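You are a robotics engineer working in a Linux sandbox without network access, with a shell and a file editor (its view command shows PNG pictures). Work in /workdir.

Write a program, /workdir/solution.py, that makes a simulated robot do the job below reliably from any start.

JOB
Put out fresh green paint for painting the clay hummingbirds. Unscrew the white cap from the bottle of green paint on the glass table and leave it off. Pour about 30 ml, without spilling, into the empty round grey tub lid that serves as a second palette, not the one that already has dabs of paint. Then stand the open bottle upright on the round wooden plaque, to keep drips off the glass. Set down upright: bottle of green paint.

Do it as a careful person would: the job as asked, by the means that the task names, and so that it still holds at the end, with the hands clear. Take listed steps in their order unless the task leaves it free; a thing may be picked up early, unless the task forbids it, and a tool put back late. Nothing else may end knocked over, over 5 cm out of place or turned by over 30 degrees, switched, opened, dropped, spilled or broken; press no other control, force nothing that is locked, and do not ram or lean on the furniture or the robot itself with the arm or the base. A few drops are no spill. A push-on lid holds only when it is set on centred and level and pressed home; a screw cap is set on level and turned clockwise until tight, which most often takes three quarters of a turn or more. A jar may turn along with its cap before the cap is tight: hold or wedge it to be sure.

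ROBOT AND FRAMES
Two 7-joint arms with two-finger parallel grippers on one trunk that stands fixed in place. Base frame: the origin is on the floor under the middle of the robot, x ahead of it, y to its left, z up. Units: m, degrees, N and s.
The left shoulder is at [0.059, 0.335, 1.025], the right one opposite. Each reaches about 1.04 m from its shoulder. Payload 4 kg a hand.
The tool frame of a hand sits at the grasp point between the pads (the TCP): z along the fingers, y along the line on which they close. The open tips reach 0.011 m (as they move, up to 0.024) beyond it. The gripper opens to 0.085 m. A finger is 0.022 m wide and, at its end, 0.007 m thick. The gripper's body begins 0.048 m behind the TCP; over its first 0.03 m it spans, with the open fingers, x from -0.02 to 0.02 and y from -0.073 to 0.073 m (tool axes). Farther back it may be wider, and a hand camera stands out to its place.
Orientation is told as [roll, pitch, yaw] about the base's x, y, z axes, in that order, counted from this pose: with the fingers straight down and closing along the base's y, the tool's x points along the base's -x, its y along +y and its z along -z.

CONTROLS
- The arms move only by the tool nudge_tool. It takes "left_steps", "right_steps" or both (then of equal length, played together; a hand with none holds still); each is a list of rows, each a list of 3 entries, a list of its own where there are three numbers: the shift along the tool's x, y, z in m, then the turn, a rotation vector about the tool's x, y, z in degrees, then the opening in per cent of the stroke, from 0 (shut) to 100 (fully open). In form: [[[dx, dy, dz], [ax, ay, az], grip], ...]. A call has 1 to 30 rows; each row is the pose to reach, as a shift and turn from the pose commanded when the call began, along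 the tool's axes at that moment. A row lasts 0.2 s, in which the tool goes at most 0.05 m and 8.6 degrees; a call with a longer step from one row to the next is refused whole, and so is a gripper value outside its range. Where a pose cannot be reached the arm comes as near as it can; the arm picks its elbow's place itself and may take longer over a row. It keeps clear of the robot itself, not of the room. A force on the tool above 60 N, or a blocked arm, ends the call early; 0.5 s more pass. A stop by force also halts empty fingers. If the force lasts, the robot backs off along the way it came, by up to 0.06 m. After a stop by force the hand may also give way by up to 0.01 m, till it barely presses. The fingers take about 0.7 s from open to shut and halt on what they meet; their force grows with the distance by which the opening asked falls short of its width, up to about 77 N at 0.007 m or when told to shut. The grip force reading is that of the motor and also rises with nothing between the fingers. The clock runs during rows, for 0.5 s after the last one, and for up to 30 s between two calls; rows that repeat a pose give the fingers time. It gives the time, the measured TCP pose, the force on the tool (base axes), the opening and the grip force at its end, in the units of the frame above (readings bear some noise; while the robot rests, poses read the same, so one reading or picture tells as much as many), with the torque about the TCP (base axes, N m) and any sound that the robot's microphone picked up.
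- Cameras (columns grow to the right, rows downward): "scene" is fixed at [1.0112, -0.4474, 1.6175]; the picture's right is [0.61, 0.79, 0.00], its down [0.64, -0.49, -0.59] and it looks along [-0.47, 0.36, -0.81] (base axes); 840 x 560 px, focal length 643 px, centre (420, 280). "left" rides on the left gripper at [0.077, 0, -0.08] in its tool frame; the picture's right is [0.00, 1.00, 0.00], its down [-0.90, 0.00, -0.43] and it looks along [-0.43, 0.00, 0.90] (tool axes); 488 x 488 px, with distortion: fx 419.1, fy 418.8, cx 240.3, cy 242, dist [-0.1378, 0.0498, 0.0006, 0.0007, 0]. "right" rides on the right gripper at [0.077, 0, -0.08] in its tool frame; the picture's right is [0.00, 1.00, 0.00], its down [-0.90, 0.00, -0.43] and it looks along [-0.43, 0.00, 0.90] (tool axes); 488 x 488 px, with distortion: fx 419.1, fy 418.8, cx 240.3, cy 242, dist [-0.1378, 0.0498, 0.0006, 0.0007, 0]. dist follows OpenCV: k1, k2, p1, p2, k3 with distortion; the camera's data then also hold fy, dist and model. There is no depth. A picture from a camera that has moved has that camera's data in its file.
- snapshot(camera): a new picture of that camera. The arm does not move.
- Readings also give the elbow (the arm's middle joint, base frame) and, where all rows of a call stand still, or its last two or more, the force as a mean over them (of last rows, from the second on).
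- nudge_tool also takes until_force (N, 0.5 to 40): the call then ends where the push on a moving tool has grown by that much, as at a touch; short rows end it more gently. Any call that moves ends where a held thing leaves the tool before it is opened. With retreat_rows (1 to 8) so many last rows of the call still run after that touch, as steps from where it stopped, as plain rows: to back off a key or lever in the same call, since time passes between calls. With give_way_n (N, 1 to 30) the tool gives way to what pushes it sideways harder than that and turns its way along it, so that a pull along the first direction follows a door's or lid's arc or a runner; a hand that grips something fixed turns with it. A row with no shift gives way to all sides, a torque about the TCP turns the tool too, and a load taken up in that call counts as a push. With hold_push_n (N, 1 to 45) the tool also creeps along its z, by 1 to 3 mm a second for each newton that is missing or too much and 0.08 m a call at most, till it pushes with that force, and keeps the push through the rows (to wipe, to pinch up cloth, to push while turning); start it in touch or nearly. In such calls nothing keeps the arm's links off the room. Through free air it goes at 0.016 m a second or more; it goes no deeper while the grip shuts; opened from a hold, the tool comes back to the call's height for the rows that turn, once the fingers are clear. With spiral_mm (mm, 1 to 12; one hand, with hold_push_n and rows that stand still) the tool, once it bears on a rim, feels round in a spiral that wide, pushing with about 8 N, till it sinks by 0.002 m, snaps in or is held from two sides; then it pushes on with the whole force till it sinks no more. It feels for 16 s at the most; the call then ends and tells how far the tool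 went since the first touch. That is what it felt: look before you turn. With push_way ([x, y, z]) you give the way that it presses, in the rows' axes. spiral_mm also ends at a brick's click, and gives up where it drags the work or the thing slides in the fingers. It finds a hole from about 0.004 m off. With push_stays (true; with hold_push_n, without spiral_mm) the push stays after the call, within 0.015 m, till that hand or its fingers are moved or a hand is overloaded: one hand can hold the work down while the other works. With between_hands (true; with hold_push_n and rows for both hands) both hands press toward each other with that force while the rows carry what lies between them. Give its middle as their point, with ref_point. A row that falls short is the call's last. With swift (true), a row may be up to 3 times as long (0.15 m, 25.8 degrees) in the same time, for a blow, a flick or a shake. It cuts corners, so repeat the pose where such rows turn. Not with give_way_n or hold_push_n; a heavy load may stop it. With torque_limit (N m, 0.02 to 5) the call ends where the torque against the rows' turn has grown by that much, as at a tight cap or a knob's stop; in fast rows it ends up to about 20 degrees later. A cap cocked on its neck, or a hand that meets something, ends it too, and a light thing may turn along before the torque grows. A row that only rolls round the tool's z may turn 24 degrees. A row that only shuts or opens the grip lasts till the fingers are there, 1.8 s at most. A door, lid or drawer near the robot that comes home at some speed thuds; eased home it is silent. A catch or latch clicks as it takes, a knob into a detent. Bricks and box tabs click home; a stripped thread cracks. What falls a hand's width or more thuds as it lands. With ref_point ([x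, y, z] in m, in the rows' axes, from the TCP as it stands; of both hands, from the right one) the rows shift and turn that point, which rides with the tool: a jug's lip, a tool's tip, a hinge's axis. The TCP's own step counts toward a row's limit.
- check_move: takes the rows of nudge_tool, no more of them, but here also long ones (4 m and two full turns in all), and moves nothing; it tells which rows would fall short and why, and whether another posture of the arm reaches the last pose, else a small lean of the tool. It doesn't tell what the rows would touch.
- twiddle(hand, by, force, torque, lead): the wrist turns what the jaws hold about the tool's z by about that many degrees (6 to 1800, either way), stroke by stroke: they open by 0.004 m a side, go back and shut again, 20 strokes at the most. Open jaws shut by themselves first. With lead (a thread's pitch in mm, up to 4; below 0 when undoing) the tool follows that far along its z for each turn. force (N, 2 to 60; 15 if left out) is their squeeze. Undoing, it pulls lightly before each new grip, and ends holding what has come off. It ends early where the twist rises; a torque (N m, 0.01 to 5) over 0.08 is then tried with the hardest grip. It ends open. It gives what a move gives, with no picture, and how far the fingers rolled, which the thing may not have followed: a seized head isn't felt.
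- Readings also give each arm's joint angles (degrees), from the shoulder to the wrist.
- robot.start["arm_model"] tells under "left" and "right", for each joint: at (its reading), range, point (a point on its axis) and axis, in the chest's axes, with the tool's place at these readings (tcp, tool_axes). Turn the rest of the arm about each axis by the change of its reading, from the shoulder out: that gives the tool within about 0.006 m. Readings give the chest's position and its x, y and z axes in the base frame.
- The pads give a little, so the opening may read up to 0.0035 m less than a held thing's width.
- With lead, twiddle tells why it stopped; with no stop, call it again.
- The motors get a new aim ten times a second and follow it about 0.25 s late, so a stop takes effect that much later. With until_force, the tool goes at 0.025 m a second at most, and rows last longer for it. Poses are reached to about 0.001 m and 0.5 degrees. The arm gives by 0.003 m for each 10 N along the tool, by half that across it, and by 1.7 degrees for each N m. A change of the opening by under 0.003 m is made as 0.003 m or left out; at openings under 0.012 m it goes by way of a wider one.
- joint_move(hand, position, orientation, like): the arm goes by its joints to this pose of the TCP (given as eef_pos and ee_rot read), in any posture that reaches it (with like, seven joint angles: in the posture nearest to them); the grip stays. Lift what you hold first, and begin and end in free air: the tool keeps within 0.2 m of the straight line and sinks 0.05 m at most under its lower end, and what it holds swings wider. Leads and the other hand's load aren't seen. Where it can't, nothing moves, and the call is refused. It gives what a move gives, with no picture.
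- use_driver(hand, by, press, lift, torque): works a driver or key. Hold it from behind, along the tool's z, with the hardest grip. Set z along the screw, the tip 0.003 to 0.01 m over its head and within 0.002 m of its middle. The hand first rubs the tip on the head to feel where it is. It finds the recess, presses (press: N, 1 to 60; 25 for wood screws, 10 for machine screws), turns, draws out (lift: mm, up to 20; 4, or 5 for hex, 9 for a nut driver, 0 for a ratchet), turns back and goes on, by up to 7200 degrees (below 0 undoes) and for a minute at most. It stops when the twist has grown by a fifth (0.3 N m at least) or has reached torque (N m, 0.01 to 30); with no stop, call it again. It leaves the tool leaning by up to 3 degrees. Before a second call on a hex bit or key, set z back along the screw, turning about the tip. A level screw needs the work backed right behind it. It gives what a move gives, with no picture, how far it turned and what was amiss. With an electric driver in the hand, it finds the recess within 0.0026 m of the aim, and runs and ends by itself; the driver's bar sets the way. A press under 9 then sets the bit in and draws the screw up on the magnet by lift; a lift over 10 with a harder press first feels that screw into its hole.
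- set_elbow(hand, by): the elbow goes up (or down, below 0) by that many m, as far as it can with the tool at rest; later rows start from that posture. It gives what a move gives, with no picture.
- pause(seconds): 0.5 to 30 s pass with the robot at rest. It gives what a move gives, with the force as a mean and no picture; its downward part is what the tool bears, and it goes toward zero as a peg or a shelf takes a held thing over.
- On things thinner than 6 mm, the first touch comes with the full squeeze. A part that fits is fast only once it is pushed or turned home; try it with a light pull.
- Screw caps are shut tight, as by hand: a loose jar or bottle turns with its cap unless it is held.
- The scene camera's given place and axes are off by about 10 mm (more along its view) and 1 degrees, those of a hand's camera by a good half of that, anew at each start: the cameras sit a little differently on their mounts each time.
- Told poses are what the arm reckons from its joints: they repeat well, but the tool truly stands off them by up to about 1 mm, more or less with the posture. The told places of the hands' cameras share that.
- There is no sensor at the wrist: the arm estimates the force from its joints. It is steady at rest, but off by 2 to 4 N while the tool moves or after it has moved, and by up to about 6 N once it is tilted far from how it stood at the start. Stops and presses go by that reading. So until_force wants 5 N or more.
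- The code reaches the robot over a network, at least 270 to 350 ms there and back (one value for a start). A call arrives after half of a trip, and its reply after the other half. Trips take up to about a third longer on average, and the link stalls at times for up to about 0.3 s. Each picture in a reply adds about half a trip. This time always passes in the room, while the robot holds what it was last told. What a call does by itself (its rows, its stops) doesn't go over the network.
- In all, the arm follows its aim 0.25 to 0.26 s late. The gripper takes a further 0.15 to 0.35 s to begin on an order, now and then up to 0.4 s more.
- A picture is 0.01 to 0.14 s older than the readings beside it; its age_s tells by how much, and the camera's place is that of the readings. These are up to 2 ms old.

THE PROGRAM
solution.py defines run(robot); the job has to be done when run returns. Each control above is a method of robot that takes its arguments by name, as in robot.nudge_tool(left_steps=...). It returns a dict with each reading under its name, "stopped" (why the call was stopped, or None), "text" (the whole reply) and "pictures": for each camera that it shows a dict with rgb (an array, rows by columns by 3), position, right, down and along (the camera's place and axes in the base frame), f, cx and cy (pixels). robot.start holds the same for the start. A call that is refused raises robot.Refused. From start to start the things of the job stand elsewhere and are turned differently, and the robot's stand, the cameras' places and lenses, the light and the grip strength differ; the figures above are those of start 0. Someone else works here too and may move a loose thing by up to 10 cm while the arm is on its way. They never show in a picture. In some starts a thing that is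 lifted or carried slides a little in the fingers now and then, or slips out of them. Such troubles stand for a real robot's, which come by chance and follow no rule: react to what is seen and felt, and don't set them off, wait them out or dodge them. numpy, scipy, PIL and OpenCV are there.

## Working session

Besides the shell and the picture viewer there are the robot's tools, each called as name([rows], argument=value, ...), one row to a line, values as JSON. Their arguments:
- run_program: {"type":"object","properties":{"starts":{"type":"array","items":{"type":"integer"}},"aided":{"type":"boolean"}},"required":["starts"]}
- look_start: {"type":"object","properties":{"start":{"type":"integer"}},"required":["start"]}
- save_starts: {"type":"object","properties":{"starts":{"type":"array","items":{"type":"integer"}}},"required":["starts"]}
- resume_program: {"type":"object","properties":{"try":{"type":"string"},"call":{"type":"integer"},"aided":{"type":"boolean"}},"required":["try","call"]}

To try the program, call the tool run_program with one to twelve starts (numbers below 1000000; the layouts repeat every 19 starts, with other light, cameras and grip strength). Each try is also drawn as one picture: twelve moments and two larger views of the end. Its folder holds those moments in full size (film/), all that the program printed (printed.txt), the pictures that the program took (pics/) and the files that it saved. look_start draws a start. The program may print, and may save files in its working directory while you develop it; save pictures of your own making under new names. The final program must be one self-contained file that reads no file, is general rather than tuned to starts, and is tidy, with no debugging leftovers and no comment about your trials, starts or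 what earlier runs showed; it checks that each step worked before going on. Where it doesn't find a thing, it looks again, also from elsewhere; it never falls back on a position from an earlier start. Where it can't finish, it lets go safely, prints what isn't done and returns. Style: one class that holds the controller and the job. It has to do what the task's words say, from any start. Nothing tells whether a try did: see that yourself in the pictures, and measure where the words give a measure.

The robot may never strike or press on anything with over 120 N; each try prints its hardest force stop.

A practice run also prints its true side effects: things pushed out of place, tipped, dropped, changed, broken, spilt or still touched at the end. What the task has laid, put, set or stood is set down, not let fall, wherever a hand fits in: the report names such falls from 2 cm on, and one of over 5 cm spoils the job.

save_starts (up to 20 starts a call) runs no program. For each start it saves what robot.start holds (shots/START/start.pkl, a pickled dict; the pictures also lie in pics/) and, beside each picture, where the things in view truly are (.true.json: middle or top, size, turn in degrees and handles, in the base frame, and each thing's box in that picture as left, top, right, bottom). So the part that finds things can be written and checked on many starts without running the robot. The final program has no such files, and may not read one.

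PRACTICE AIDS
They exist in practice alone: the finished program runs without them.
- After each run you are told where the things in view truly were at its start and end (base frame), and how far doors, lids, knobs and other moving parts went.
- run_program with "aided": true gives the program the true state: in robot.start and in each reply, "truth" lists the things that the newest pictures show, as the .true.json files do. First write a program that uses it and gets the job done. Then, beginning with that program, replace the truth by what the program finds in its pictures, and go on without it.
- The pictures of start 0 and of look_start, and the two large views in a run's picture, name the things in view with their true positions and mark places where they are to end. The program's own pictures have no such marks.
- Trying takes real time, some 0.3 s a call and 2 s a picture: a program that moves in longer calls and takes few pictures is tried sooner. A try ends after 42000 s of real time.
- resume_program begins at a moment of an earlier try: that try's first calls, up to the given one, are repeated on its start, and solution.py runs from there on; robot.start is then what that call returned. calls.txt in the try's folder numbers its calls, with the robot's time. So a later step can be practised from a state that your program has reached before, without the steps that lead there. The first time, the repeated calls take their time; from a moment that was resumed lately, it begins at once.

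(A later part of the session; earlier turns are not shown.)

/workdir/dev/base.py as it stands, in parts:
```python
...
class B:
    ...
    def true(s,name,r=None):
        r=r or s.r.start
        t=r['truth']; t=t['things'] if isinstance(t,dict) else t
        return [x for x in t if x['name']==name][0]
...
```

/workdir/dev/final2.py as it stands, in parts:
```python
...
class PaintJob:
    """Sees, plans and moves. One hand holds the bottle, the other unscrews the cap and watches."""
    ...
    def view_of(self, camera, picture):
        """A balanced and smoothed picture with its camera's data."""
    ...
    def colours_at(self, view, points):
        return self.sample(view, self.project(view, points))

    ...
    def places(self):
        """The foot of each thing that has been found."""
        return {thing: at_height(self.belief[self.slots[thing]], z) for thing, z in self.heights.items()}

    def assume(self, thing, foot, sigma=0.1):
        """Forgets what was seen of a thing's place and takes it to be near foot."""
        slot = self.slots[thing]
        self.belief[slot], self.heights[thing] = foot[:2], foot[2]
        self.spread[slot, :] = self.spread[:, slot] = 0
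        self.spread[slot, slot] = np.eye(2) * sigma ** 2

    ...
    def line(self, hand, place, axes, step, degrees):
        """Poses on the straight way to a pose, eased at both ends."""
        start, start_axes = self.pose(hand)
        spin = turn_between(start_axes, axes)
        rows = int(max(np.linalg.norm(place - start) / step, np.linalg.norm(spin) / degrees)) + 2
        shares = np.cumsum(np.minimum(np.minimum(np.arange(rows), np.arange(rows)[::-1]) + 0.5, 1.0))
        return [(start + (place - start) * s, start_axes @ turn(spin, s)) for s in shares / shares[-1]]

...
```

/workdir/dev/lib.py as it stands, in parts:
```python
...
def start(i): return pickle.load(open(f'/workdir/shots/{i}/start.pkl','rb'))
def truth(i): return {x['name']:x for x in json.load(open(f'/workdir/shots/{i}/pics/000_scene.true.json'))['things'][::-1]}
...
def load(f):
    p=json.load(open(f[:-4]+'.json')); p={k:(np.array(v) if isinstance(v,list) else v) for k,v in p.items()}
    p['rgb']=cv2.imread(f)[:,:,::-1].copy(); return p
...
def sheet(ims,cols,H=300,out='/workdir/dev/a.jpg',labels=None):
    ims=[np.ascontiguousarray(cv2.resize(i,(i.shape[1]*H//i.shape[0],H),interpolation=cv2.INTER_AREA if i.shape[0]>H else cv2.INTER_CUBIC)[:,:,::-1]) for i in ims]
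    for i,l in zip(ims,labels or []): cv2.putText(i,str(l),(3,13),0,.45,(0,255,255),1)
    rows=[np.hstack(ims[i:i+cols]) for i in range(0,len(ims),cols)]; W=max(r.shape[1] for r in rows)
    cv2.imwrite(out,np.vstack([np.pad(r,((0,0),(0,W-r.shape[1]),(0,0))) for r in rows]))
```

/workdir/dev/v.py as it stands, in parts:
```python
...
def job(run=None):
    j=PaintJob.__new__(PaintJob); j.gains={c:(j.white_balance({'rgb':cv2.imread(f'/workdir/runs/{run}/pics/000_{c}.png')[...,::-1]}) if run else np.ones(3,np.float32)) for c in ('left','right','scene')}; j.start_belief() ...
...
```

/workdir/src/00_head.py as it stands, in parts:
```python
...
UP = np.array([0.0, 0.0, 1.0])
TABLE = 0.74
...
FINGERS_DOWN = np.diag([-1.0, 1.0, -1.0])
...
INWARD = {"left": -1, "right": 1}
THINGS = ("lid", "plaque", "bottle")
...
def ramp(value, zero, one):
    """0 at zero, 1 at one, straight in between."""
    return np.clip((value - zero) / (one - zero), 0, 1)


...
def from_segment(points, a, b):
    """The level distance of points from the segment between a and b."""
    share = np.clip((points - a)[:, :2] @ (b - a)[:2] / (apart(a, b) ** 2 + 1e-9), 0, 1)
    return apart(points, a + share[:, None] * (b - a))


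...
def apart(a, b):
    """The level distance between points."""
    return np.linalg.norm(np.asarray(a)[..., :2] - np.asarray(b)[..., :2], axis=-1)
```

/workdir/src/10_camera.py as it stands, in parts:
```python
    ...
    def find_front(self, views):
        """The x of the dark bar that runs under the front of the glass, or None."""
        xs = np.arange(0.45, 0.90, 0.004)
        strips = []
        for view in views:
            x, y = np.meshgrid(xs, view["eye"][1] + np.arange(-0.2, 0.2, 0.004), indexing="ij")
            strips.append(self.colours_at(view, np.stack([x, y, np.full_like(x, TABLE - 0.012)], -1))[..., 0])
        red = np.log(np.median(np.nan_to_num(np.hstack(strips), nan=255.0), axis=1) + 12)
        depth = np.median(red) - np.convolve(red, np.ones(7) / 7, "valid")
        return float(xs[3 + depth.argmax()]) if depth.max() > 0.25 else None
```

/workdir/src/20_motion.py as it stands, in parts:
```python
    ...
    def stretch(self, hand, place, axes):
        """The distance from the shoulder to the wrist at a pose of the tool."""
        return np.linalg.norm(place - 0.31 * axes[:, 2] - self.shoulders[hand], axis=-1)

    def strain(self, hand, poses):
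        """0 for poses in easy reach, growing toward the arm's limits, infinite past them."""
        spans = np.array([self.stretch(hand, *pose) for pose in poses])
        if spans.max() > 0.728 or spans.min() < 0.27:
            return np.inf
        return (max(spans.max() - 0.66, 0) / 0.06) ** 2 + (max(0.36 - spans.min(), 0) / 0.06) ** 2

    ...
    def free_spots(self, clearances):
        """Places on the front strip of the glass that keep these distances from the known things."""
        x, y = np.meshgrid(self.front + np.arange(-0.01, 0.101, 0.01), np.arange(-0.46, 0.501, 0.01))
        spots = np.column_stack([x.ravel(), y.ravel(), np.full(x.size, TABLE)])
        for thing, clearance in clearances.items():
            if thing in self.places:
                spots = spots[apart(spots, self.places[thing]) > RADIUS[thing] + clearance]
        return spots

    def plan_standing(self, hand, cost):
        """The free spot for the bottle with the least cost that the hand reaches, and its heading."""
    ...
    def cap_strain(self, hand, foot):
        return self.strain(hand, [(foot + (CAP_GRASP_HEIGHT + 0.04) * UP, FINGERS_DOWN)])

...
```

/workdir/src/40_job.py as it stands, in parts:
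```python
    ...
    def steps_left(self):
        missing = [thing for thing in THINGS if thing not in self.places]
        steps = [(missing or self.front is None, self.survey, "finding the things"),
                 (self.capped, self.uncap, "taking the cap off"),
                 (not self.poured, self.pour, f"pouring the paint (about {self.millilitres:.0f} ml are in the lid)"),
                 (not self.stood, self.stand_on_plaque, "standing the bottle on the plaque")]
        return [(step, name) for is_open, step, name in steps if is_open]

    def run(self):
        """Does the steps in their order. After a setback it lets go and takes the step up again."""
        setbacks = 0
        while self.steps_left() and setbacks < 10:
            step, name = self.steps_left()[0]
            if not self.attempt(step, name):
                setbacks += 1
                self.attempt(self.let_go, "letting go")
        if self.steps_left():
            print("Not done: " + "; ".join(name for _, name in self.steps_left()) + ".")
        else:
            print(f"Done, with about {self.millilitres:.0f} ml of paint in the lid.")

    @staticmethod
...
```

```bash
cd /workdir && head -60 runs/029_start77/log.txt | cut -c1-200; echo ======; head -45 runs/027_start77/log.txt | cut -c1-200; head -60 runs/029_start77/calls.txt | tr '\n' ';'
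```

```text
> survey 0.0 call 0
  sight #0 left lid True [0.9012, 0.0451, 0.74]  err [-0.8, 5.1] [(0.89, 0.89), (0.89, 0.89)]
  sight #1 right lid True [0.9015, 0.0423, 0.74] moved 2.9 err [-0.5, 2.3] [(0.99, 0.99), (0.99, 0.99)]
  sight #0 left plaque False None  err  [(0.12, 0.21), (0.11, 0.21)]
  sight #1 right plaque True [0.7448, -0.363, 0.74]  err [2.8, 4.0] [(0.45, 0.69), (0.22, 0.3)]
  sight #0 left bottle False None  err  []
  sight #1 right bottle True [0.7309, -0.2122, 0.74]  err [-0.1, 2.8] [(0.64, 0.73)]
> uncap 17.2 call 4
  > approach 17.2 call 4 right
    sight #2 right bottle True [0.7328, -0.2145, 0.74] moved 2.9 err [1.8, 0.5] [(0.47, 0.62), (0.47, 0.62)]
    sight #3 right bottle True [0.734, -0.215, 0.74] moved 1.3 err [3.0, -0.0] [(0.47, 0.62), (0.47, 0.62)]
    sight #4 right bottle True [0.7348, -0.2154, 0.74] moved 0.9 err [3.8, -0.4] [(0.54, 0.73), (0.54, 0.73)]
    sight #5 right bottle True [0.735, -0.2156, 0.74] moved 0.3 err [4.0, -0.6] [(0.56, 0.79), (0.56, 0.79)]
    sight #6 right bottle True [0.7352, -0.2158, 0.74] moved 0.4 err [4.2, -0.8] [(0.43, 0.73), (0.43, 0.73)]
  > close_on_bottle 35.7 call 15 right
    sight #7 right bottle True [0.7355, -0.2157, 0.74] moved 0.3 err [4.5, -0.7] [(0.3, 0.58), (0.29, 0.58)]
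    hold #8 38.3 op 0.042 slid [-0.4, 0.3, 2.0] lean [0.0, -0.1, 0.0] [0.58] err [5.0, -0.9, -1.0] tilt 0.1 0
  > carry 38.3 call 18 [0.676, 0.1, 0.74] 25.3185
    hold #9 41.3 op 0.042 slid [-0.3, 0.2, 1.8] lean [0.0, -0.1, 0.0] [0.6] err [4.4, -0.5, 0.1] tilt 0.2 0
    hold #10 44.2 op 0.042 slid [-0.1, 0.4, 0.5] lean [0.0, 0.0, 0.0] [0.6] err [5.1, 0.5, -0.3] tilt 0.4 0
    hold #11 47.1 op 0.0413 slid [-2.3, 0.4, 1.2] lean [0.0, -1.3, 0.0] [0.61] err [4.6, 0.8, 0.2] tilt 1.1 1
    hold #12 50.0 op 0.0413 slid [-3.7, 1.1, 3.5] lean [0.0, -6.9, -0.0] [0.62] err [7.6, 3.2, 0.3] tilt 5.5 1
  > set_down 50.0 call 26 [0.676, 0.1, 0.74]
    STOP nudge_tool 55.1 stopped in row 11 (right hand): the force on the tool changed by as much as was asked; the commanded pose now lies on the row's line, as far along as the tool got
    touch right -0.0 [2.9, -2.5, -0.1]
    hold #13 55.1 op 0.0413 slid [-3.8, 0.5, 3.3] lean [0.0, -6.5, -0.0] [0.62] err [7.0, 3.5, -1.5] tilt 0.1 4
  > reach_for_cap 55.1 call 29 left
    sight #14 left bottle True [0.6761, 0.0966, 0.74] moved 3.8 err [8.1, -0.4] [(0.12, 0.55), (0.12, 0.55)]
    sight #15 left bottle False [0.6761, 0.0966, 0.74] moved 0.0 err  [(0.24, 0.41), (0.24, 0.4)]
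    EXC RuntimeError('the cap is not seen from above')
  EXC RuntimeError('the cap is not seen from above')
> let_go 70.7 call 35
  > release 74.9 call 37
    SOUND 78.8 ['heard: thud']
> uncap 81.0 call 40
  > approach 81.0 call 40 right
    sight #16 right bottle False [0.6761, 0.0966, 0.74] moved 0.0 err  [(0.0, 0.26)]
    > find 96.0 call 45 bottle
      sight #17 left bottle False [0.6761, 0.0966, 0.74] moved 0.0 err  [(0.0, 0.21)]
      sight #18 scene bottle False None  err  []
      sight #19 right bottle False None  err  []
      sight #20 scene bottle False None  err  []
      sight #21 right bottle False None  err  []
      sight #22 scene bottle False None  err  []
      sight #23 left bottle False None  err  []
      sight #24 scene bottle False None  err  []
      sight #25 left bottle False None  err  []
      sight #26 scene bottle False None  err  []
      sight #27 right bottle False None  err  []
      EXC RuntimeError('the bottle is not found')
    EXC RuntimeError('the bottle is not found')
  EXC RuntimeError('the bottle is not found')
> let_go 140.4 call 65
> survey 143.1 call 67
  sight #28 left lid True [0.9049, 0.0418, 0.74] moved 0.1 err [2.9, 1.8] [(0.9, 0.9), (0.9, 0.9)]
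  sight #29 right lid True [0.9052, 0.0417, 0.74] moved 0.4 err [3.2, 1.7] [(0.99, 0.99), (0.99, 0.99)]
  sight #28 left plaque False [0.7471, -0.3674, 0.74] moved 0.0 err  [(0.12, 0.21), (0.06, 0.35)]
  sight #29 right plaque True [0.7477, -0.3675, 0.74] moved 0.5 err [5.7, -0.5] [(0.47, 0.69), (0.46, 0.68)]
  sight #28 left bottle False None  err  []
  sight #29 right bottle False None  err  []
======
> survey 0.0 call 0
  sight #0 left lid True [0.9014, 0.0452, 0.74]  err [-0.6, 5.2] [(0.91, 0.91), (0.91, 0.91)]
  sight #1 right lid True [0.9015, 0.0423, 0.74] moved 2.9 err [-0.5, 2.3] [(1.0, 1.0), (1.0, 1.0)]
  sight #0 left plaque False None  err  [(0.13, 0.23), (0.11, 0.24)]
  sight #1 right plaque True [0.7458, -0.363, 0.74]  err [3.8, 4.0] [(0.43, 0.69), (0.21, 0.35)]
  sight #0 left bottle False None  err  []
  sight #1 right bottle True [0.7308, -0.2124, 0.74]  err [-0.2, 2.6] [(0.64, 0.72)]
> uncap 17.2 call 4
  > approach 17.2 call 4 right
    sight #2 right bottle True [0.7329, -0.2146, 0.74] moved 3.0 err [1.9, 0.4] [(0.43, 0.57), (0.43, 0.57)]
    sight #3 right bottle True [0.734, -0.2152, 0.74] moved 1.3 err [3.0, -0.2] [(0.47, 0.61), (0.47, 0.61)]
    sight #4 right bottle True [0.7348, -0.2155, 0.74] moved 0.8 err [3.8, -0.5] [(0.55, 0.74), (0.54, 0.73)]
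    sight #5 right bottle True [0.7352, -0.2157, 0.74] moved 0.4 err [4.2, -0.7] [(0.56, 0.78), (0.55, 0.77)]
    sight #6 right bottle True [0.7354, -0.2159, 0.74] moved 0.2 err [4.4, -0.9] [(0.43, 0.75), (0.43, 0.74)]
  > close_on_bottle 36.0 call 15 right
    sight #7 right bottle True [0.7357, -0.2154, 0.74] moved 0.4 err [4.7, -0.4] [(0.27, 0.56), (0.27, 0.56)]
    hold #8 38.6 op 0.0415 slid [-0.2, -0.1, 1.7] lean [0.0, -1.8, -0.0] [0.6] err [6.1, -0.5, -0.8] tilt 1.7 0
  > carry 38.6 call 18 [0.676, 0.1, 0.74] 25.3185
    hold #9 41.6 op 0.0415 slid [-0.9, -0.1, 1.8] lean [0.0, -1.7, -0.0] [0.58] err [5.5, -0.5, -0.3] tilt 0.3 1
    hold #10 44.7 op 0.0415 slid [-0.4, 0.2, 0.5] lean [0.0, 0.1, -0.0] [0.61] err [4.2, 0.8, 0.0] tilt 1.9 2
    hold #11 47.6 op 0.0415 slid [-0.1, -0.2, 0.8] lean [0.0, 0.0, -0.0] [0.59] err [4.7, 0.9, -0.0] tilt 0.2 0
    hold #12 51.2 op 0.0415 slid [-0.4, 0.1, 0.6] lean [0.0, -0.1, -0.0] [0.59] err [4.7, 2.2, -0.6] tilt 0.2 0
  > set_down 51.2 call 26 [0.676, 0.1, 0.74]
    STOP nudge_tool 56.3 stopped in row 10 (right hand): the force on the tool changed by as much as was asked; the commanded pose now lies on the row's line, as far along as the tool got
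    touch right -0.0003 [2.2, -2.6, -0.1]
    hold #13 56.3 op 0.0415 slid [-0.1, 0.1, 1.0] lean [0.0, -0.0, -0.0] [0.6] err [4.6, 1.9, -0.6] tilt 0.1 0
  > reach_for_cap 56.3 call 29 left
    sight #14 left bottle True [0.6761, 0.0959, 0.74] moved 4.2 err [5.1, -1.1] [(0.13, 0.72), (0.13, 0.72)]
    sight #15 left bottle True [0.6718, 0.0972, 0.74] moved 4.4 err [0.8, 0.2] [(0.52, 0.64), (0.52, 0.64)]
    sight #16 right bottle True [0.6721, 0.0974, 0.74] moved 0.3 err [1.1, 0.4] [(0.36, 0.6), (0.36, 0.6)]
  > unscrew 79.8 call 38 left
    STOP twiddle 114.8 it has come off its thread and is still held
  > put_cap_down 117.3 call 41 left
    STOP nudge_tool 125.7 stopped in row 12 (left hand): the force on the tool changed by as much as was asked; the commanded pose now lies on the row's line, as far along as the tool got
    touch left -0.0001 [-2.0, -1.2, 2.8]
> pour 130.6 call 47
  > find 130.6 call 47 lid
    sight #18 left lid True [0.9009, 0.0405, 0.74] moved 0.7 err [-1.1, 0.5] [(0.96, 0.96), (0.96, 0.96)]
  > carry 139.7 call 50 [0.9038, 0.0299, 0.74]
    hold #19 143.1 op 0.0413 slid [-1.6, 0.5, -2.5] lean [0.0, 0.4, 0.0] [0.69] err [1.9, 0.9, -0.8] tilt 0.3 0
    hold #20 146.6 op 0.0413 slid [-1.2, 0.7, -2.3] lean [0.0, 0.5, 0.0] [0.63] err [2.1, 0.3, -0.3] tilt 0.1 0
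    hold #21 149.3 op 0.0413 slid [-1.2, -0.8, -3.0] lean [0.0, 0.5, 0.0] [0.69] err [2.1, 0.6, -0.7] tilt 0.0 0
    hold #22 151.7 op 0.0413 slid [-1.5, 0.2, -2.9] lean [0.0, 0.4, 0.0] [0.69] err [2.1, 0.1, -0.7] tilt 0.1 0
  hold #23 165.6 op 0.0413 slid [-1.7, 0.8, -2.4] lean [0.0, 0.1, 0.0] [0.63] err [2.2, -0.9, -0.1] tilt 45.1 45
  sight #24 left lid True [0.903, 0.0404, 0.74] moved 2.0 err [1.0, 0.4] [(0.74, 0.98), (0.74, 0.98)]
1 10.6 s joint_move;2 11.0 s snapshot;3 17.2 s joint_move;4 17.6 s snapshot;5 25.2 s joint_move;6 26.9 s nudge_tool;7 27.2 s snapshot;8 29.2 s nudge_tool;9 29.6 s snapshot;10 31.4 s nudge_tool;11 31.7 s snapshot;12 33.6 s nudge_tool;13 33.9 s snapshot;14 35.7 s nudge_tool;15 36.1 s snapshot;16 38.3 s nudge_tool;17 38.6 s snapshot;18 39.3 s snapshot;19 41.3 s nudge_tool;20 41.7 s snapshot;21 44.2 s nudge_tool;22 44.6 s snapshot;23 47.1 s nudge_tool;24 47.5 s snapshot;25 50.0 s nudge_tool;26 50.4 s snapshot;27 52.1 s nudge_tool;28 55.1 s nudge_tool;29 55.5 s snapshot;30 57.4 s nudge_tool;31 62.7 s joint_move;32 64.4 s nudge_tool;33 64.8 s snapshot;34 70.7 s nudge_tool;35 71.1 s snapshot;36 73.1 s nudge_tool;37 74.9 s nudge_tool;38 76.7 s nudge_tool;39 78.8 s nudge_tool;40 81.0 s nudge_tool;41 90.9 s joint_move;42 92.5 s nudge_tool;43 94.4 s joint_move;44 96.0 s nudge_tool;45 96.3 s snapshot;46 99.0 s nudge_tool;47 103.5 s joint_move;48 108.7 s joint_move;49 109.1 s snapshot;50 109.7 s snapshot;51 115.0 s joint_move;52 119.9 s joint_move;53 120.2 s snapshot;54 120.8 s snapshot;55 126.8 s joint_move;56 127.2 s snapshot;57 127.8 s snapshot;58 131.5 s joint_move;59 131.9 s snapshot;60 132.5 s snapshot;
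```

View /workdir/runs/029_start77/film.png

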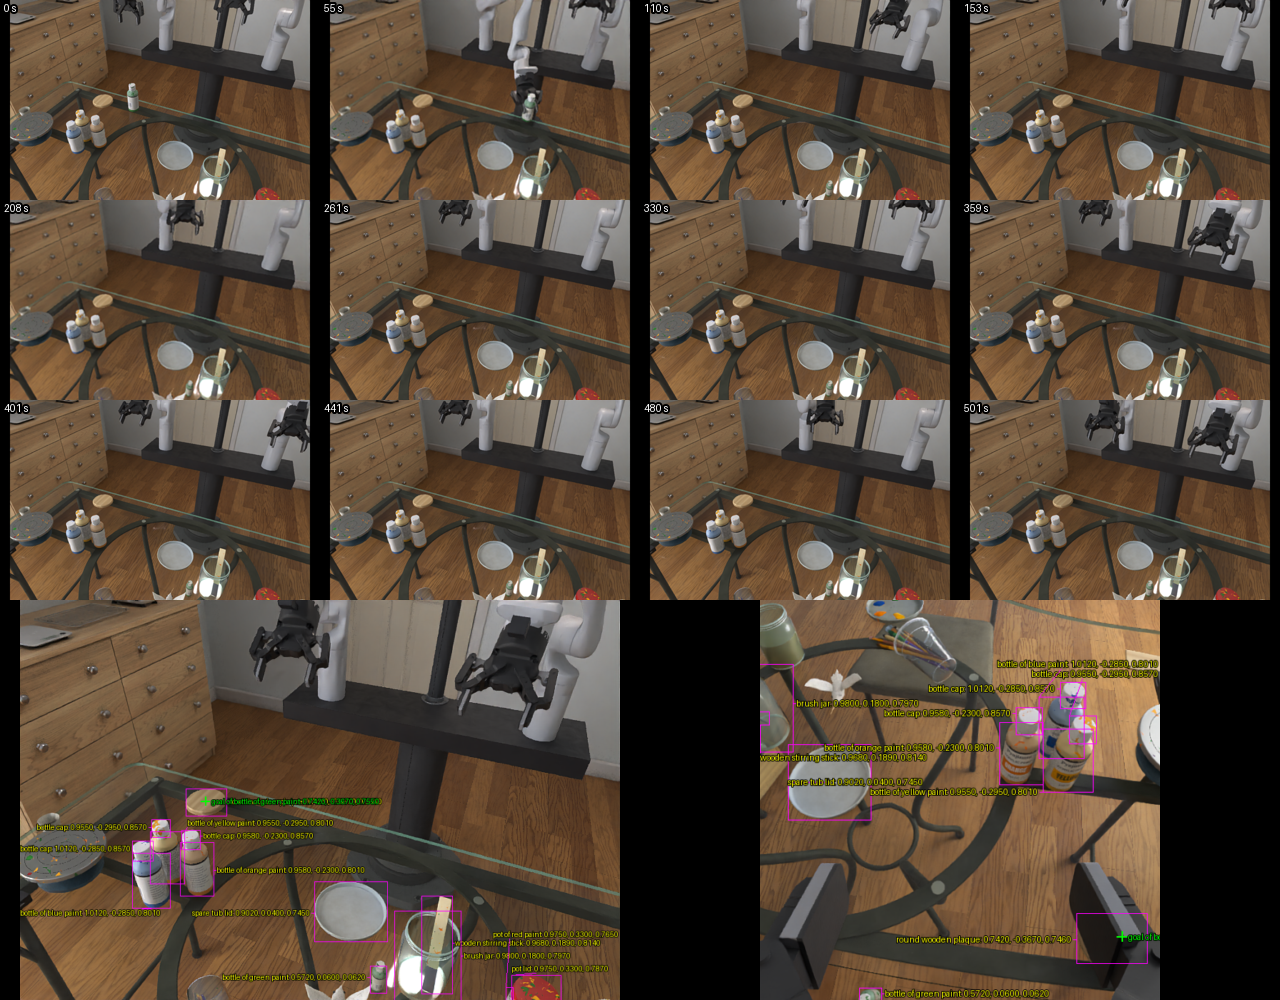

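```bash
cd /workdir/dev && cat lib.py | head -50; python - <<'E'
from v import *
import pickle
recs=pickle.load(open('/workdir/runs/029_start77/recs.pkl','rb'))
j=job('029_start77'); ims=[];L=[]
for n in (10,11,12,13,14,15,16,17):
    r=recs[n]; p=dict(r['pic']); p['rgb']=cv2.imdecode(p['png'],1); v=j.view_of(r['cam'],p)
    ims.append(p['rgb']); L.append('#%d %s'%(n,r['cam']))
    print(n,r['cam'],r['T'].get('bottle'),r['state']['right_eef_pos'],r['state']['right_ee_rot'])
sheet(ims,4,450,out='/workdir/dev/b.jpg',labels=L)
E
python -c "
import json
print([t['name'] for t in json.load(open('/workdir/shots/1/pics/000_scene.true.json'))] if isinstance(json.load(open('/workdir/shots/1/pics/000_scene.true.json')),list) else json.load(open('/workdir/shots/1/pics/000_scene.true.json')).keys())"; ls ../runs/029_start77/film
```

```text
import pickle,cv2,numpy as np,json
from scipy.spatial.transform import Rotation as Rot
R0=np.diag([-1.,1,-1])
def rot(e): return Rot.from_euler('xyz',e,degrees=True).as_matrix()@R0
def start(i): return pickle.load(open(f'/workdir/shots/{i}/start.pkl','rb'))
def truth(i): return {x['name']:x for x in json.load(open(f'/workdir/shots/{i}/pics/000_scene.true.json'))['things'][::-1]}
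def proj(p,X):
    X=np.asarray(X,float); M=np.array([p['right'],p['down'],p['along']])
    c=(X-np.array(p['position']))@M.T
    x,y=c[...,0]/c[...,2],c[...,1]/c[...,2]
    if 'dist' in p:
        k1,k2,p1,p2,k3=p['dist'];r=x*x+y*y;g=1+k1*r+k2*r*r+k3*r**3
        x,y=x*g+2*p1*x*y+p2*(r+2*x*x),y*g+p1*(r+2*y*y)+2*p2*x*y
    return np.stack([p['f']*x+p['cx'],p.get('fy',p['f'])*y+p['cy']],-1)
def load(f):
    p=json.load(open(f[:-4]+'.json')); p={k:(np.array(v) if isinstance(v,list) else v) for k,v in p.items()}
    p['rgb']=cv2.imread(f)[:,:,::-1].copy(); return p
def rect(p,c,z,half=.08,res=.0005):
    g=np.arange(-half,half,res); X,Y=np.meshgrid(c[0]+g,c[1]+g,indexing='ij')
    u=proj(p,np.stack([X,Y,np.full_like(X,z)],-1)).astype(np.float32)
    return cv2.remap(p['rgb'],u[...,0],u[...,1],cv2.INTER_LINEAR)
def recs(d):
    R=pickle.load(open(f'/workdir/runs/{d}/recs.pkl','rb'))
    for r in R: r['pic']['rgb']=cv2.imdecode(r['pic'].pop('png'),1)
    return R
def sheet(ims,cols,H=300,out='/workdir/dev/a.jpg',labels=None):
    ims=[np.ascontiguousarray(cv2.resize(i,(i.shape[1]*H//i.shape[0],H),interpolation=cv2.INTER_AREA if i.shape[0]>H else cv2.INTER_CUBIC)[:,:,::-1]) for i in ims]
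    for i,l in zip(ims,labels or []): cv2.putText(i,str(l),(3,13),0,.45,(0,255,255),1)
    rows=[np.hstack(ims[i:i+cols]) for i in range(0,len(ims),cols)]; W=max(r.shape[1] for r in rows)
    cv2.imwrite(out,np.vstack([np.pad(r,((0,0),(0,W-r.shape[1]),(0,0))) for r in rows]))
10 right {'name': 'bottle of green paint', 'centre': [0.71, -0.111, 0.826], 'size': [0.046, 0.046, 0.123], 'yaw': -38.0, 'tilt': 0, 'foot_top_z': [0.764, 0.888]} [0.7116, -0.1103, 0.8244] [-1.0, 77.7, -178.7]
11 right {'name': 'bottle of green paint', 'centre': [0.691, -0.006, 0.823], 'size': [0.046, 0.046, 0.123], 'yaw': -31.0, 'tilt': 1, 'foot_top_z': [0.762, 0.885]} [0.692, -0.0056, 0.8242] [-0.3, 77.8, -166.9]
12 right {'name': 'bottle of green paint', 'centre': [0.67, 0.097, 0.823], 'size': [0.046, 0.046, 0.123], 'yaw': -19.0, 'tilt': 1, 'foot_top_z': [0.761, 0.885]} [0.6722, 0.0989, 0.8263] [1.2, 76.6, -153.3]
13 right {'name': 'bottle of green paint', 'centre': [0.669, 0.097, 0.803], 'size': [0.046, 0.046, 0.123], 'yaw': -19.0, 'tilt': 4, 'foot_top_z': [0.739, 0.866]} [0.6714, 0.0988, 0.805] [0.0, 71.4, -154.5]
14 left {'name': 'bottle of green paint', 'centre': [0.668, 0.097, 0.803], 'size': [0.046, 0.046, 0.123], 'yaw': -19.0, 'tilt': 4, 'foot_top_z': [0.739, 0.866]} [0.6712, 0.0984, 0.805] [-0.1, 71.4, -154.6]
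15 left {'name': 'bottle of green paint', 'centre': [0.668, 0.097, 0.803], 'size': [0.046, 0.046, 0.123], 'yaw': -19.0, 'tilt': 4, 'foot_top_z': [0.739, 0.866]} [0.6712, 0.0984, 0.805] [-0.1, 71.4, -154.5]
16 right {'name': 'bottle of green paint', 'centre': [0.572, 0.06, 0.062], 'size': [0.046, 0.046, 0.123], 'yaw': -11.0, 'tilt': 0, 'foot_top_z': [0.0, 0.123]} [0.5836, 0.0528, 0.94] [0.7, 60.2, -154.2]
17 left {'name': 'bottle of green paint', 'centre': [0.572, 0.06, 0.062], 'size': [0.046, 0.046, 0.123], 'yaw': -11.0, 'tilt': 0, 'foot_top_z': [0.0, 0.123]} [0.4704, -0.4501, 1.1328] [-0.1, 51.6, -179.9]
dict_keys(['time_s', 'things'])
00_0s.png
01_55s.png
02_110s.png
03_153s.png
04_208s.png
05_261s.png
06_330s.png
07_359s.png
08_401s.png
09_441s.png
10_480s.png
11_501s.png
```

View /workdir/dev/b.jpg

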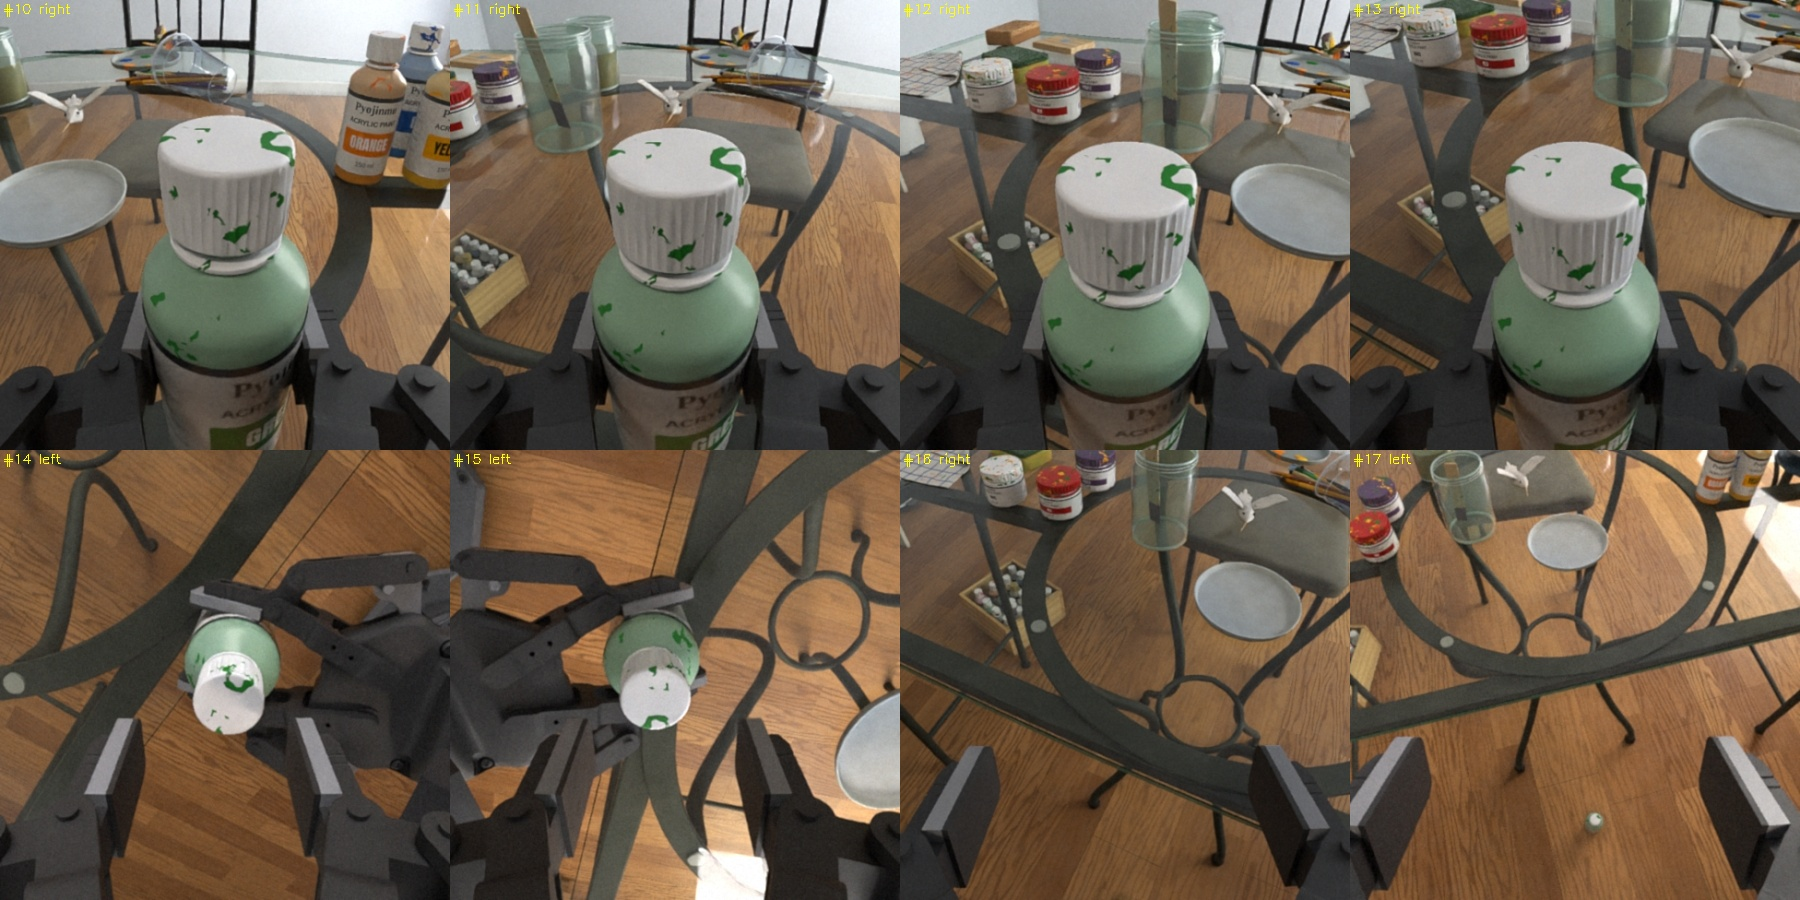

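```bash
cd /workdir/dev && python - <<'E'
from v import *
R=recs('029_start77'); j=job('029_start77'); ims=[];L=[]
j.belief=R[30]['belief'].copy()
for n in (0,1,14,15,16,17):
    r=R[n]; v=j.view_of(r['cam'],r['pic'])
    cy={0:.2,1:-.2}.get(n,.1)
    X,Y=np.meshgrid(np.arange(.60,.76,.0004),cy+np.arange(-.13,.13,.0005))
    im=np.nan_to_num(j.colours_at(v,np.stack([X,Y,np.full_like(X,.74)],-1))).clip(0,255).astype(np.uint8)
    for x in np.arange(.61,.76,.01):
        u=int((x-.6)/.0004); cv2.line(im,(u,490),(u,520),(255,255,0),1); cv2.putText(im,'%d'%round(x*100),(u-9,485),0,.38,(255,255,255),1)
    if n in(14,15): cv2.circle(im,(int((.668-.6)/.0004),int((.097-cy+.13)/.0005)),4,(255,0,255),-1)
    ims.append(im); L.append('#%d'%n)
sheet(ims,3,520,out='/workdir/dev/b.jpg',labels=L)
E
```

```text
(no output)
```

View /workdir/dev/b.jpg

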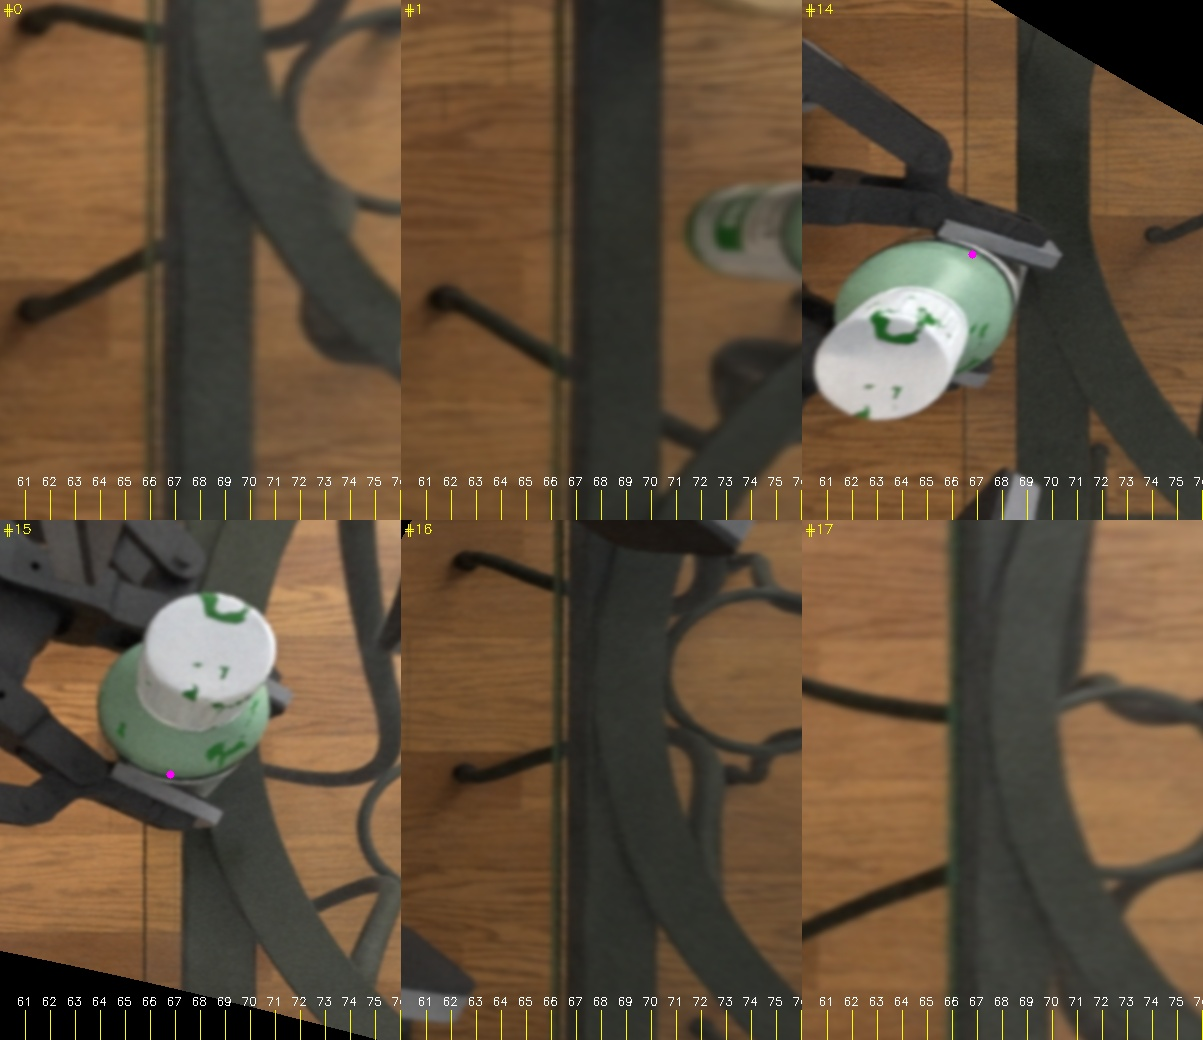

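```bash
cd /workdir && python - <<'E'
def sub(p,old,new):
    s=open(p).read(); assert s.count(old)==1,(p,old); open(p,'w').write(s.replace(old,new))
sub('src/20_motion.py','''        """Places on the front strip of the glass that keep these distances from the known things."""
        x, y = np.meshgrid(self.front + np.arange(-0.01, 0.101, 0.01), np.arange(-0.46, 0.501, 0.01))
''','''        """Places on the front strip of the glass, well inside its edge, that keep these distances from things."""
        x, y = np.meshgrid(self.front + np.arange(0.025, 0.126, 0.01), np.arange(-0.46, 0.501, 0.01))
''')
sub('src/10_camera.py','''"""The x of the dark bar that runs under the front of the glass, or None."""''','''"""The x of the dark bar that runs under the glass, about 0.025 m behind its front edge, or None."""''')
J='src/40_job.py'
sub(J,'''f"pouring the paint (about {self.millilitres:.0f} ml are in the lid)"''','''"pouring the paint"''')
sub(J,'''        if self.steps_left():
            print("Not done: " + "; ".join(name for _, name in self.steps_left()) + ".")
        else:
            print(f"Done, with about {self.millilitres:.0f} ml of paint in the lid.")
''','''        left = "; ".join(name for _, name in self.steps_left())
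        print(f"Not done: {left}." if left else "Done.", f"About {self.millilitres:.0f} ml of paint are in the lid.")
''')
E
cd dev && cat > spots.py <<'E'
from v import *
from lib import start,truth
FR=[.638,.686,.69,.638,.638,.638,.69,.69,.638,.638,.638,.586,.69,.642,.642,.69,.638,.638,.638]
class R: pass
N={'bottle of green paint':'bottle','spare tub lid':'lid','round wooden plaque':'plaque'}
def capspot(d,hand):
    lid, plaque, bottle = (d.places[thing] for thing in THINGS)
    spots = d.free_spots({"lid": 0.06, "plaque": 0.06, "bottle": 0.11})
    across = ramp((bottle - spots)[:, 1] * INWARD[hand], 0.08, 0.0)
    aside = np.minimum(from_segment(spots, bottle, lid), from_segment(spots, lid, plaque))
    strains = [d.strain(hand, [(spot + 0.12 * UP, FINGERS_DOWN)]) for spot in spots]
    i=np.argmin(apart(spots, bottle) / 0.1 + 50 * across + 2 * ramp(aside, 0.07, 0.03) + strains)
    return spots[i],across[i],aside[i]
for i in range(19):
    r=R(); r.start=start(i); d=PaintJob(r); d.front=FR[i]
    for t in truth(i).values():
        if t['name'] in N: d.assume(N[t['name']],np.array([*t['centre'][:2],TABLE]))
    b=d.places['bottle']; s0=d.cap_strain('left',b); spot=b
    if s0>.5: spot,h=d.plan_standing('right',lambda q:d.cap_strain('left',q)+apart(q,b)/.2)
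    d.assume('bottle',spot); c,ac,asd=capspot(d,'left')
    print(i,'front',FR[i],'lid',d.places['lid'][:2].round(2),'b',b[:2].round(2),'%.1f'%s0,'->',spot[:2].round(3),'wrist %.3f'%d.stretch('left',spot+.172*UP,FINGERS_DOWN),'| cap',c[:2].round(3),'across %.1f aside %.3f'%(ac,asd),'wrist %.3f high %.3f'%(d.stretch('left',c+.12*UP,FINGERS_DOWN),d.stretch('left',c+.17*UP,FINGERS_DOWN)))
E
python spots.py; cd ..; echo; for d in runs/026_* runs/027_* runs/028_* runs/029_*; do echo -n "$d: "; grep "hold #" $d/log.txt | awk '{e=$(NF-1)-$NF; if(e<0)e=-e; if(e>m)m=e} END{printf "%.1f\n", m}'; done; grep -E "hold #|> |touch" runs/028_start72/log.txt | tail -32 | cut -c1-170
```

```text
0 front 0.638 lid [0.67 0.29] b [0.64 0.09] 0.0 -> [0.643 0.093] wrist 0.663 | cap [0.743 0.19 ] across 0.0 aside 0.071 wrist 0.714 high 0.726
1 front 0.686 lid [0.9  0.04] b [ 0.73 -0.22] inf -> [0.711 0.17 ] wrist 0.698 | cap [0.711 0.31 ] across 0.0 aside 0.140 wrist 0.666 high 0.678
2 front 0.69 lid [0.8 0.2] b [ 0.69 -0.13] inf -> [0.715 0.13 ] wrist 0.712 | cap [0.715 0.3  ] across 0.0 aside 0.127 wrist 0.670 high 0.683
3 front 0.638 lid [ 0.84 -0.07] b [0.67 0.14] 0.0 -> [0.672 0.145] wrist 0.671 | cap [0.673 0.28 ] across 0.0 aside 0.135 wrist 0.633 high 0.646
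4 front 0.638 lid [0.76 0.34] b [0.87 0.04] inf -> [0.663 0.12 ] wrist 0.673 | cap [0.663 0.26 ] across 0.0 aside 0.054 wrist 0.628 high 0.641
5 front 0.638 lid [0.76 0.25] b [ 0.67 -0.03] inf -> [0.663 0.08 ] wrist 0.685 | cap [0.663 0.33 ] across 0.0 aside 0.124 wrist 0.622 high 0.635
6 front 0.69 lid [0.8  0.06] b [ 0.8  -0.06] inf -> [0.715 0.19 ] wrist 0.699 | cap [0.715 0.33 ] across 0.0 aside 0.140 wrist 0.671 high 0.683
7 front 0.69 lid [0.81 0.17] b [0.7  0.05] inf -> [0.715 0.23 ] wrist 0.694 | cap [0.715 0.37 ] across 0.0 aside 0.140 wrist 0.674 high 0.686
8 front 0.638 lid [0.78 0.31] b [ 0.73 -0.01] inf -> [0.663 0.09 ] wrist 0.682 | cap [0.663 0.24 ] across 0.0 aside 0.071 wrist 0.630 high 0.643
9 front 0.638 lid [ 0.79 -0.04] b [0.68 0.09] 0.4 -> [0.68  0.092] wrist 0.696 | cap [0.683 0.23 ] across 0.0 aside 0.138 wrist 0.649 high 0.662
10 front 0.638 lid [0.81 0.03] b [ 0.63 -0.02] 0.4 -> [ 0.633 -0.015] wrist 0.700 | cap [0.663 0.12 ] across 0.0 aside 0.124 wrist 0.657 high 0.669
11 front 0.586 lid [0.73 0.27] b [0.64 0.04] 0.0 -> [0.635 0.04 ] wrist 0.669 | cap [0.611 0.18 ] across 0.0 aside 0.078 wrist 0.585 high 0.599
12 front 0.69 lid [0.92 0.01] b [ 0.86 -0.25] inf -> [0.715 0.19 ] wrist 0.699 | cap [0.715 0.33 ] across 0.0 aside 0.140 wrist 0.671 high 0.683
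13 front 0.642 lid [0.68 0.31] b [0.83 0.02] inf -> [0.667 0.12 ] wrist 0.675 | cap [0.667 0.43 ] across 0.0 aside 0.125 wrist 0.633 high 0.646
14 front 0.642 lid [0.7  0.33] b [ 0.74 -0.1 ] inf -> [0.667 0.09 ] wrist 0.683 | cap [0.727 0.21 ] across 0.0 aside 0.011 wrist 0.694 high 0.706
15 front 0.69 lid [0.79 0.24] b [ 0.85 -0.1 ] inf -> [0.715 0.16 ] wrist 0.707 | cap [0.715 0.34 ] across 0.0 aside 0.125 wrist 0.671 high 0.684
16 front 0.638 lid [0.77 0.22] b [ 0.81 -0.  ] inf -> [0.663 0.1  ] wrist 0.677 | cap [0.663 0.28 ] across 0.0 aside 0.122 wrist 0.623 high 0.636
17 front 0.638 lid [ 0.67 -0.03] b [ 0.66 -0.22] inf -> [0.663 0.08 ] wrist 0.682 | cap [0.693 0.21 ] across 0.0 aside 0.133 wrist 0.659 high 0.672
18 front 0.638 lid [0.76 0.29] b [0.68 0.12] 0.1 -> [0.675 0.122] wrist 0.683 | cap [0.663 0.36 ] across 0.0 aside 0.124 wrist 0.624 high 0.638

runs/026_start100: 0.9
runs/026_start103: 0.8
runs/026_start108: 1.1
runs/026_start72: 1.0
runs/026_start75: 1.4
runs/026_start80: 1.1
runs/026_start97: 0.9
runs/027_start108: 1.1
runs/027_start66: 0.9
runs/027_start72: 1.0
runs/027_start76: 1.1
runs/027_start77: 1.7
runs/027_start80: 1.2
runs/028_start108: 1.0
runs/028_start72: 27.5
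runs/028_start76: 0.6
runs/028_start80: 1.1
runs/029_start103: 0.6
runs/029_start75: 1.4
runs/029_start77: 4.5
runs/029_start97: 0.7
    hold #45 198.4 op 0.0413 slid [-5.4, 0.7, 1.1] lean [-0.0, -4.2, 0.0] [0.4, 0.39, 0.27, 0.4, 0.39] err [-0.3, -0.4, -0.8] tilt 87.4 87
    hold #47 201.9 op 0.0413 slid [-5.5, -0.2, -0.5] lean [-0.0, -3.0, 0.0] [0.44, 0.44, 0.37, 0.43, 0.23] err [-1.5, -1.1, -1.3] tilt 88.7 89
    hold #49 205.3 op 0.0413 slid [-3.0, 3.2, 18.1] lean [-0.0, 17.3, 0.0] [0.38, 0.39, 0.39, 0.38, 0.39] err [17.6, 1.7, 1.6] tilt 89.5 89
    hold #51 209.3 op 0.0413 slid [-0.6, 2.2, 13.3] lean [-0.0, 15.8, 0.0] [0.34, 0.29, 0.28, 0.25, 0.26] err [11.4, 7.0, 1.5] tilt 90.3 90
> stand_on_plaque 229.8 call 110
  > carry 229.8 call 110 [0.7985, -0.2779, 0.74] 4.4154
    hold #54 231.2 op 0.0413 slid [-16.5, -0.6, 24.6] lean [-0.0, 24.8, 0.0] [0.32, 0.31, 0.31, 0.29, 0.31] err [26.4, 3.7, -7.8] tilt 8.9 19
> let_go 231.2 call 112
  > put_bottle_down 233.3 call 113
    > carry 233.3 call 113 [0.778, 0.13, 0.74] 22.865
      hold #55 234.7 op 0.0413 slid [-16.4, -0.7, 25.9] lean [-0.0, 24.4, 0.0] [0.33, 0.34, 0.33, 0.34, 0.3] err [28.4, 4.1, -3.1] tilt 0.5 28
      hold #56 238.1 op 0.0413 slid [-16.8, -0.5, 26.3] lean [-0.0, 24.1, 0.0] [0.32, 0.32, 0.32, 0.32, 0.22] err [27.6, 10.0, -3.4] tilt 0.1 27
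    > set_down 238.1 call 117 [0.778, 0.13, 0.74]
      touch right 0.0045 [0.5, 3.0, 7.1]
      hold #57 248.4 op 0.0413 slid [-27.4, -0.8, -5.0] lean [-0.0, 30.6, 0.0] [0.34, 0.34, 0.32, 0.35, 0.37] err [1.1, -0.3, -21.0] tilt 7.0 27
  touch right 0.0144 [-0.7, 2.6, 6.5]
  > release 256.0 call 127
> stand_on_plaque 262.2 call 130
  > approach 262.2 call 130 right
  > approach 268.3 call 134 right
  > close_on_bottle 289.0 call 147 right
    hold #65 292.0 op 0.0416 slid [-0.5, -0.8, 0.1] lean [0.0, 0.7, -0.0] [0.61] err [-1.3, -0.8, -0.6] tilt 0.7 0
  > carry 292.0 call 150 [0.7983, -0.2777, 0.74] 4.4364
    hold #66 295.2 op 0.0416 slid [-1.3, -0.1, -0.6] lean [-0.0, 0.8, -0.0] [0.62] err [-0.8, -1.1, -0.4] tilt 0.1 1
    hold #67 298.0 op 0.0416 slid [-1.0, -0.5, 0.6] lean [-0.0, 0.7, 0.0] [0.64] err [-0.5, -0.6, -0.1] tilt 0.3 0
    hold #68 300.9 op 0.0413 slid [-5.0, -1.1, -1.8] lean [-0.0, -2.2, -0.0] [0.58] err [-0.5, -0.5, -0.3] tilt 3.3 4
    hold #69 303.7 op 0.0413 slid [-4.2, -1.7, -1.3] lean [-0.0, -2.3, -0.0] [0.61] err [-0.5, -0.6, -0.2] tilt 0.3 1
    hold #70 307.4 op 0.0413 slid [-4.5, -1.9, -1.2] lean [-0.0, -2.2, -0.0] [0.59] err [-0.9, -0.5, -0.2] tilt 0.2 0
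  > set_down 318.9 call 163 [0.8006, -0.2745, 0.752]
    touch right -0.0001 [1.8, 4.0, 6.0]
    hold #72 323.4 op 0.0413 slid [-4.6, -1.3, -2.0] lean [-0.0, -2.2, -0.0] [0.61] err [-0.7, -0.3, -0.5] tilt 0.4 0
  > release 323.4 call 167
```

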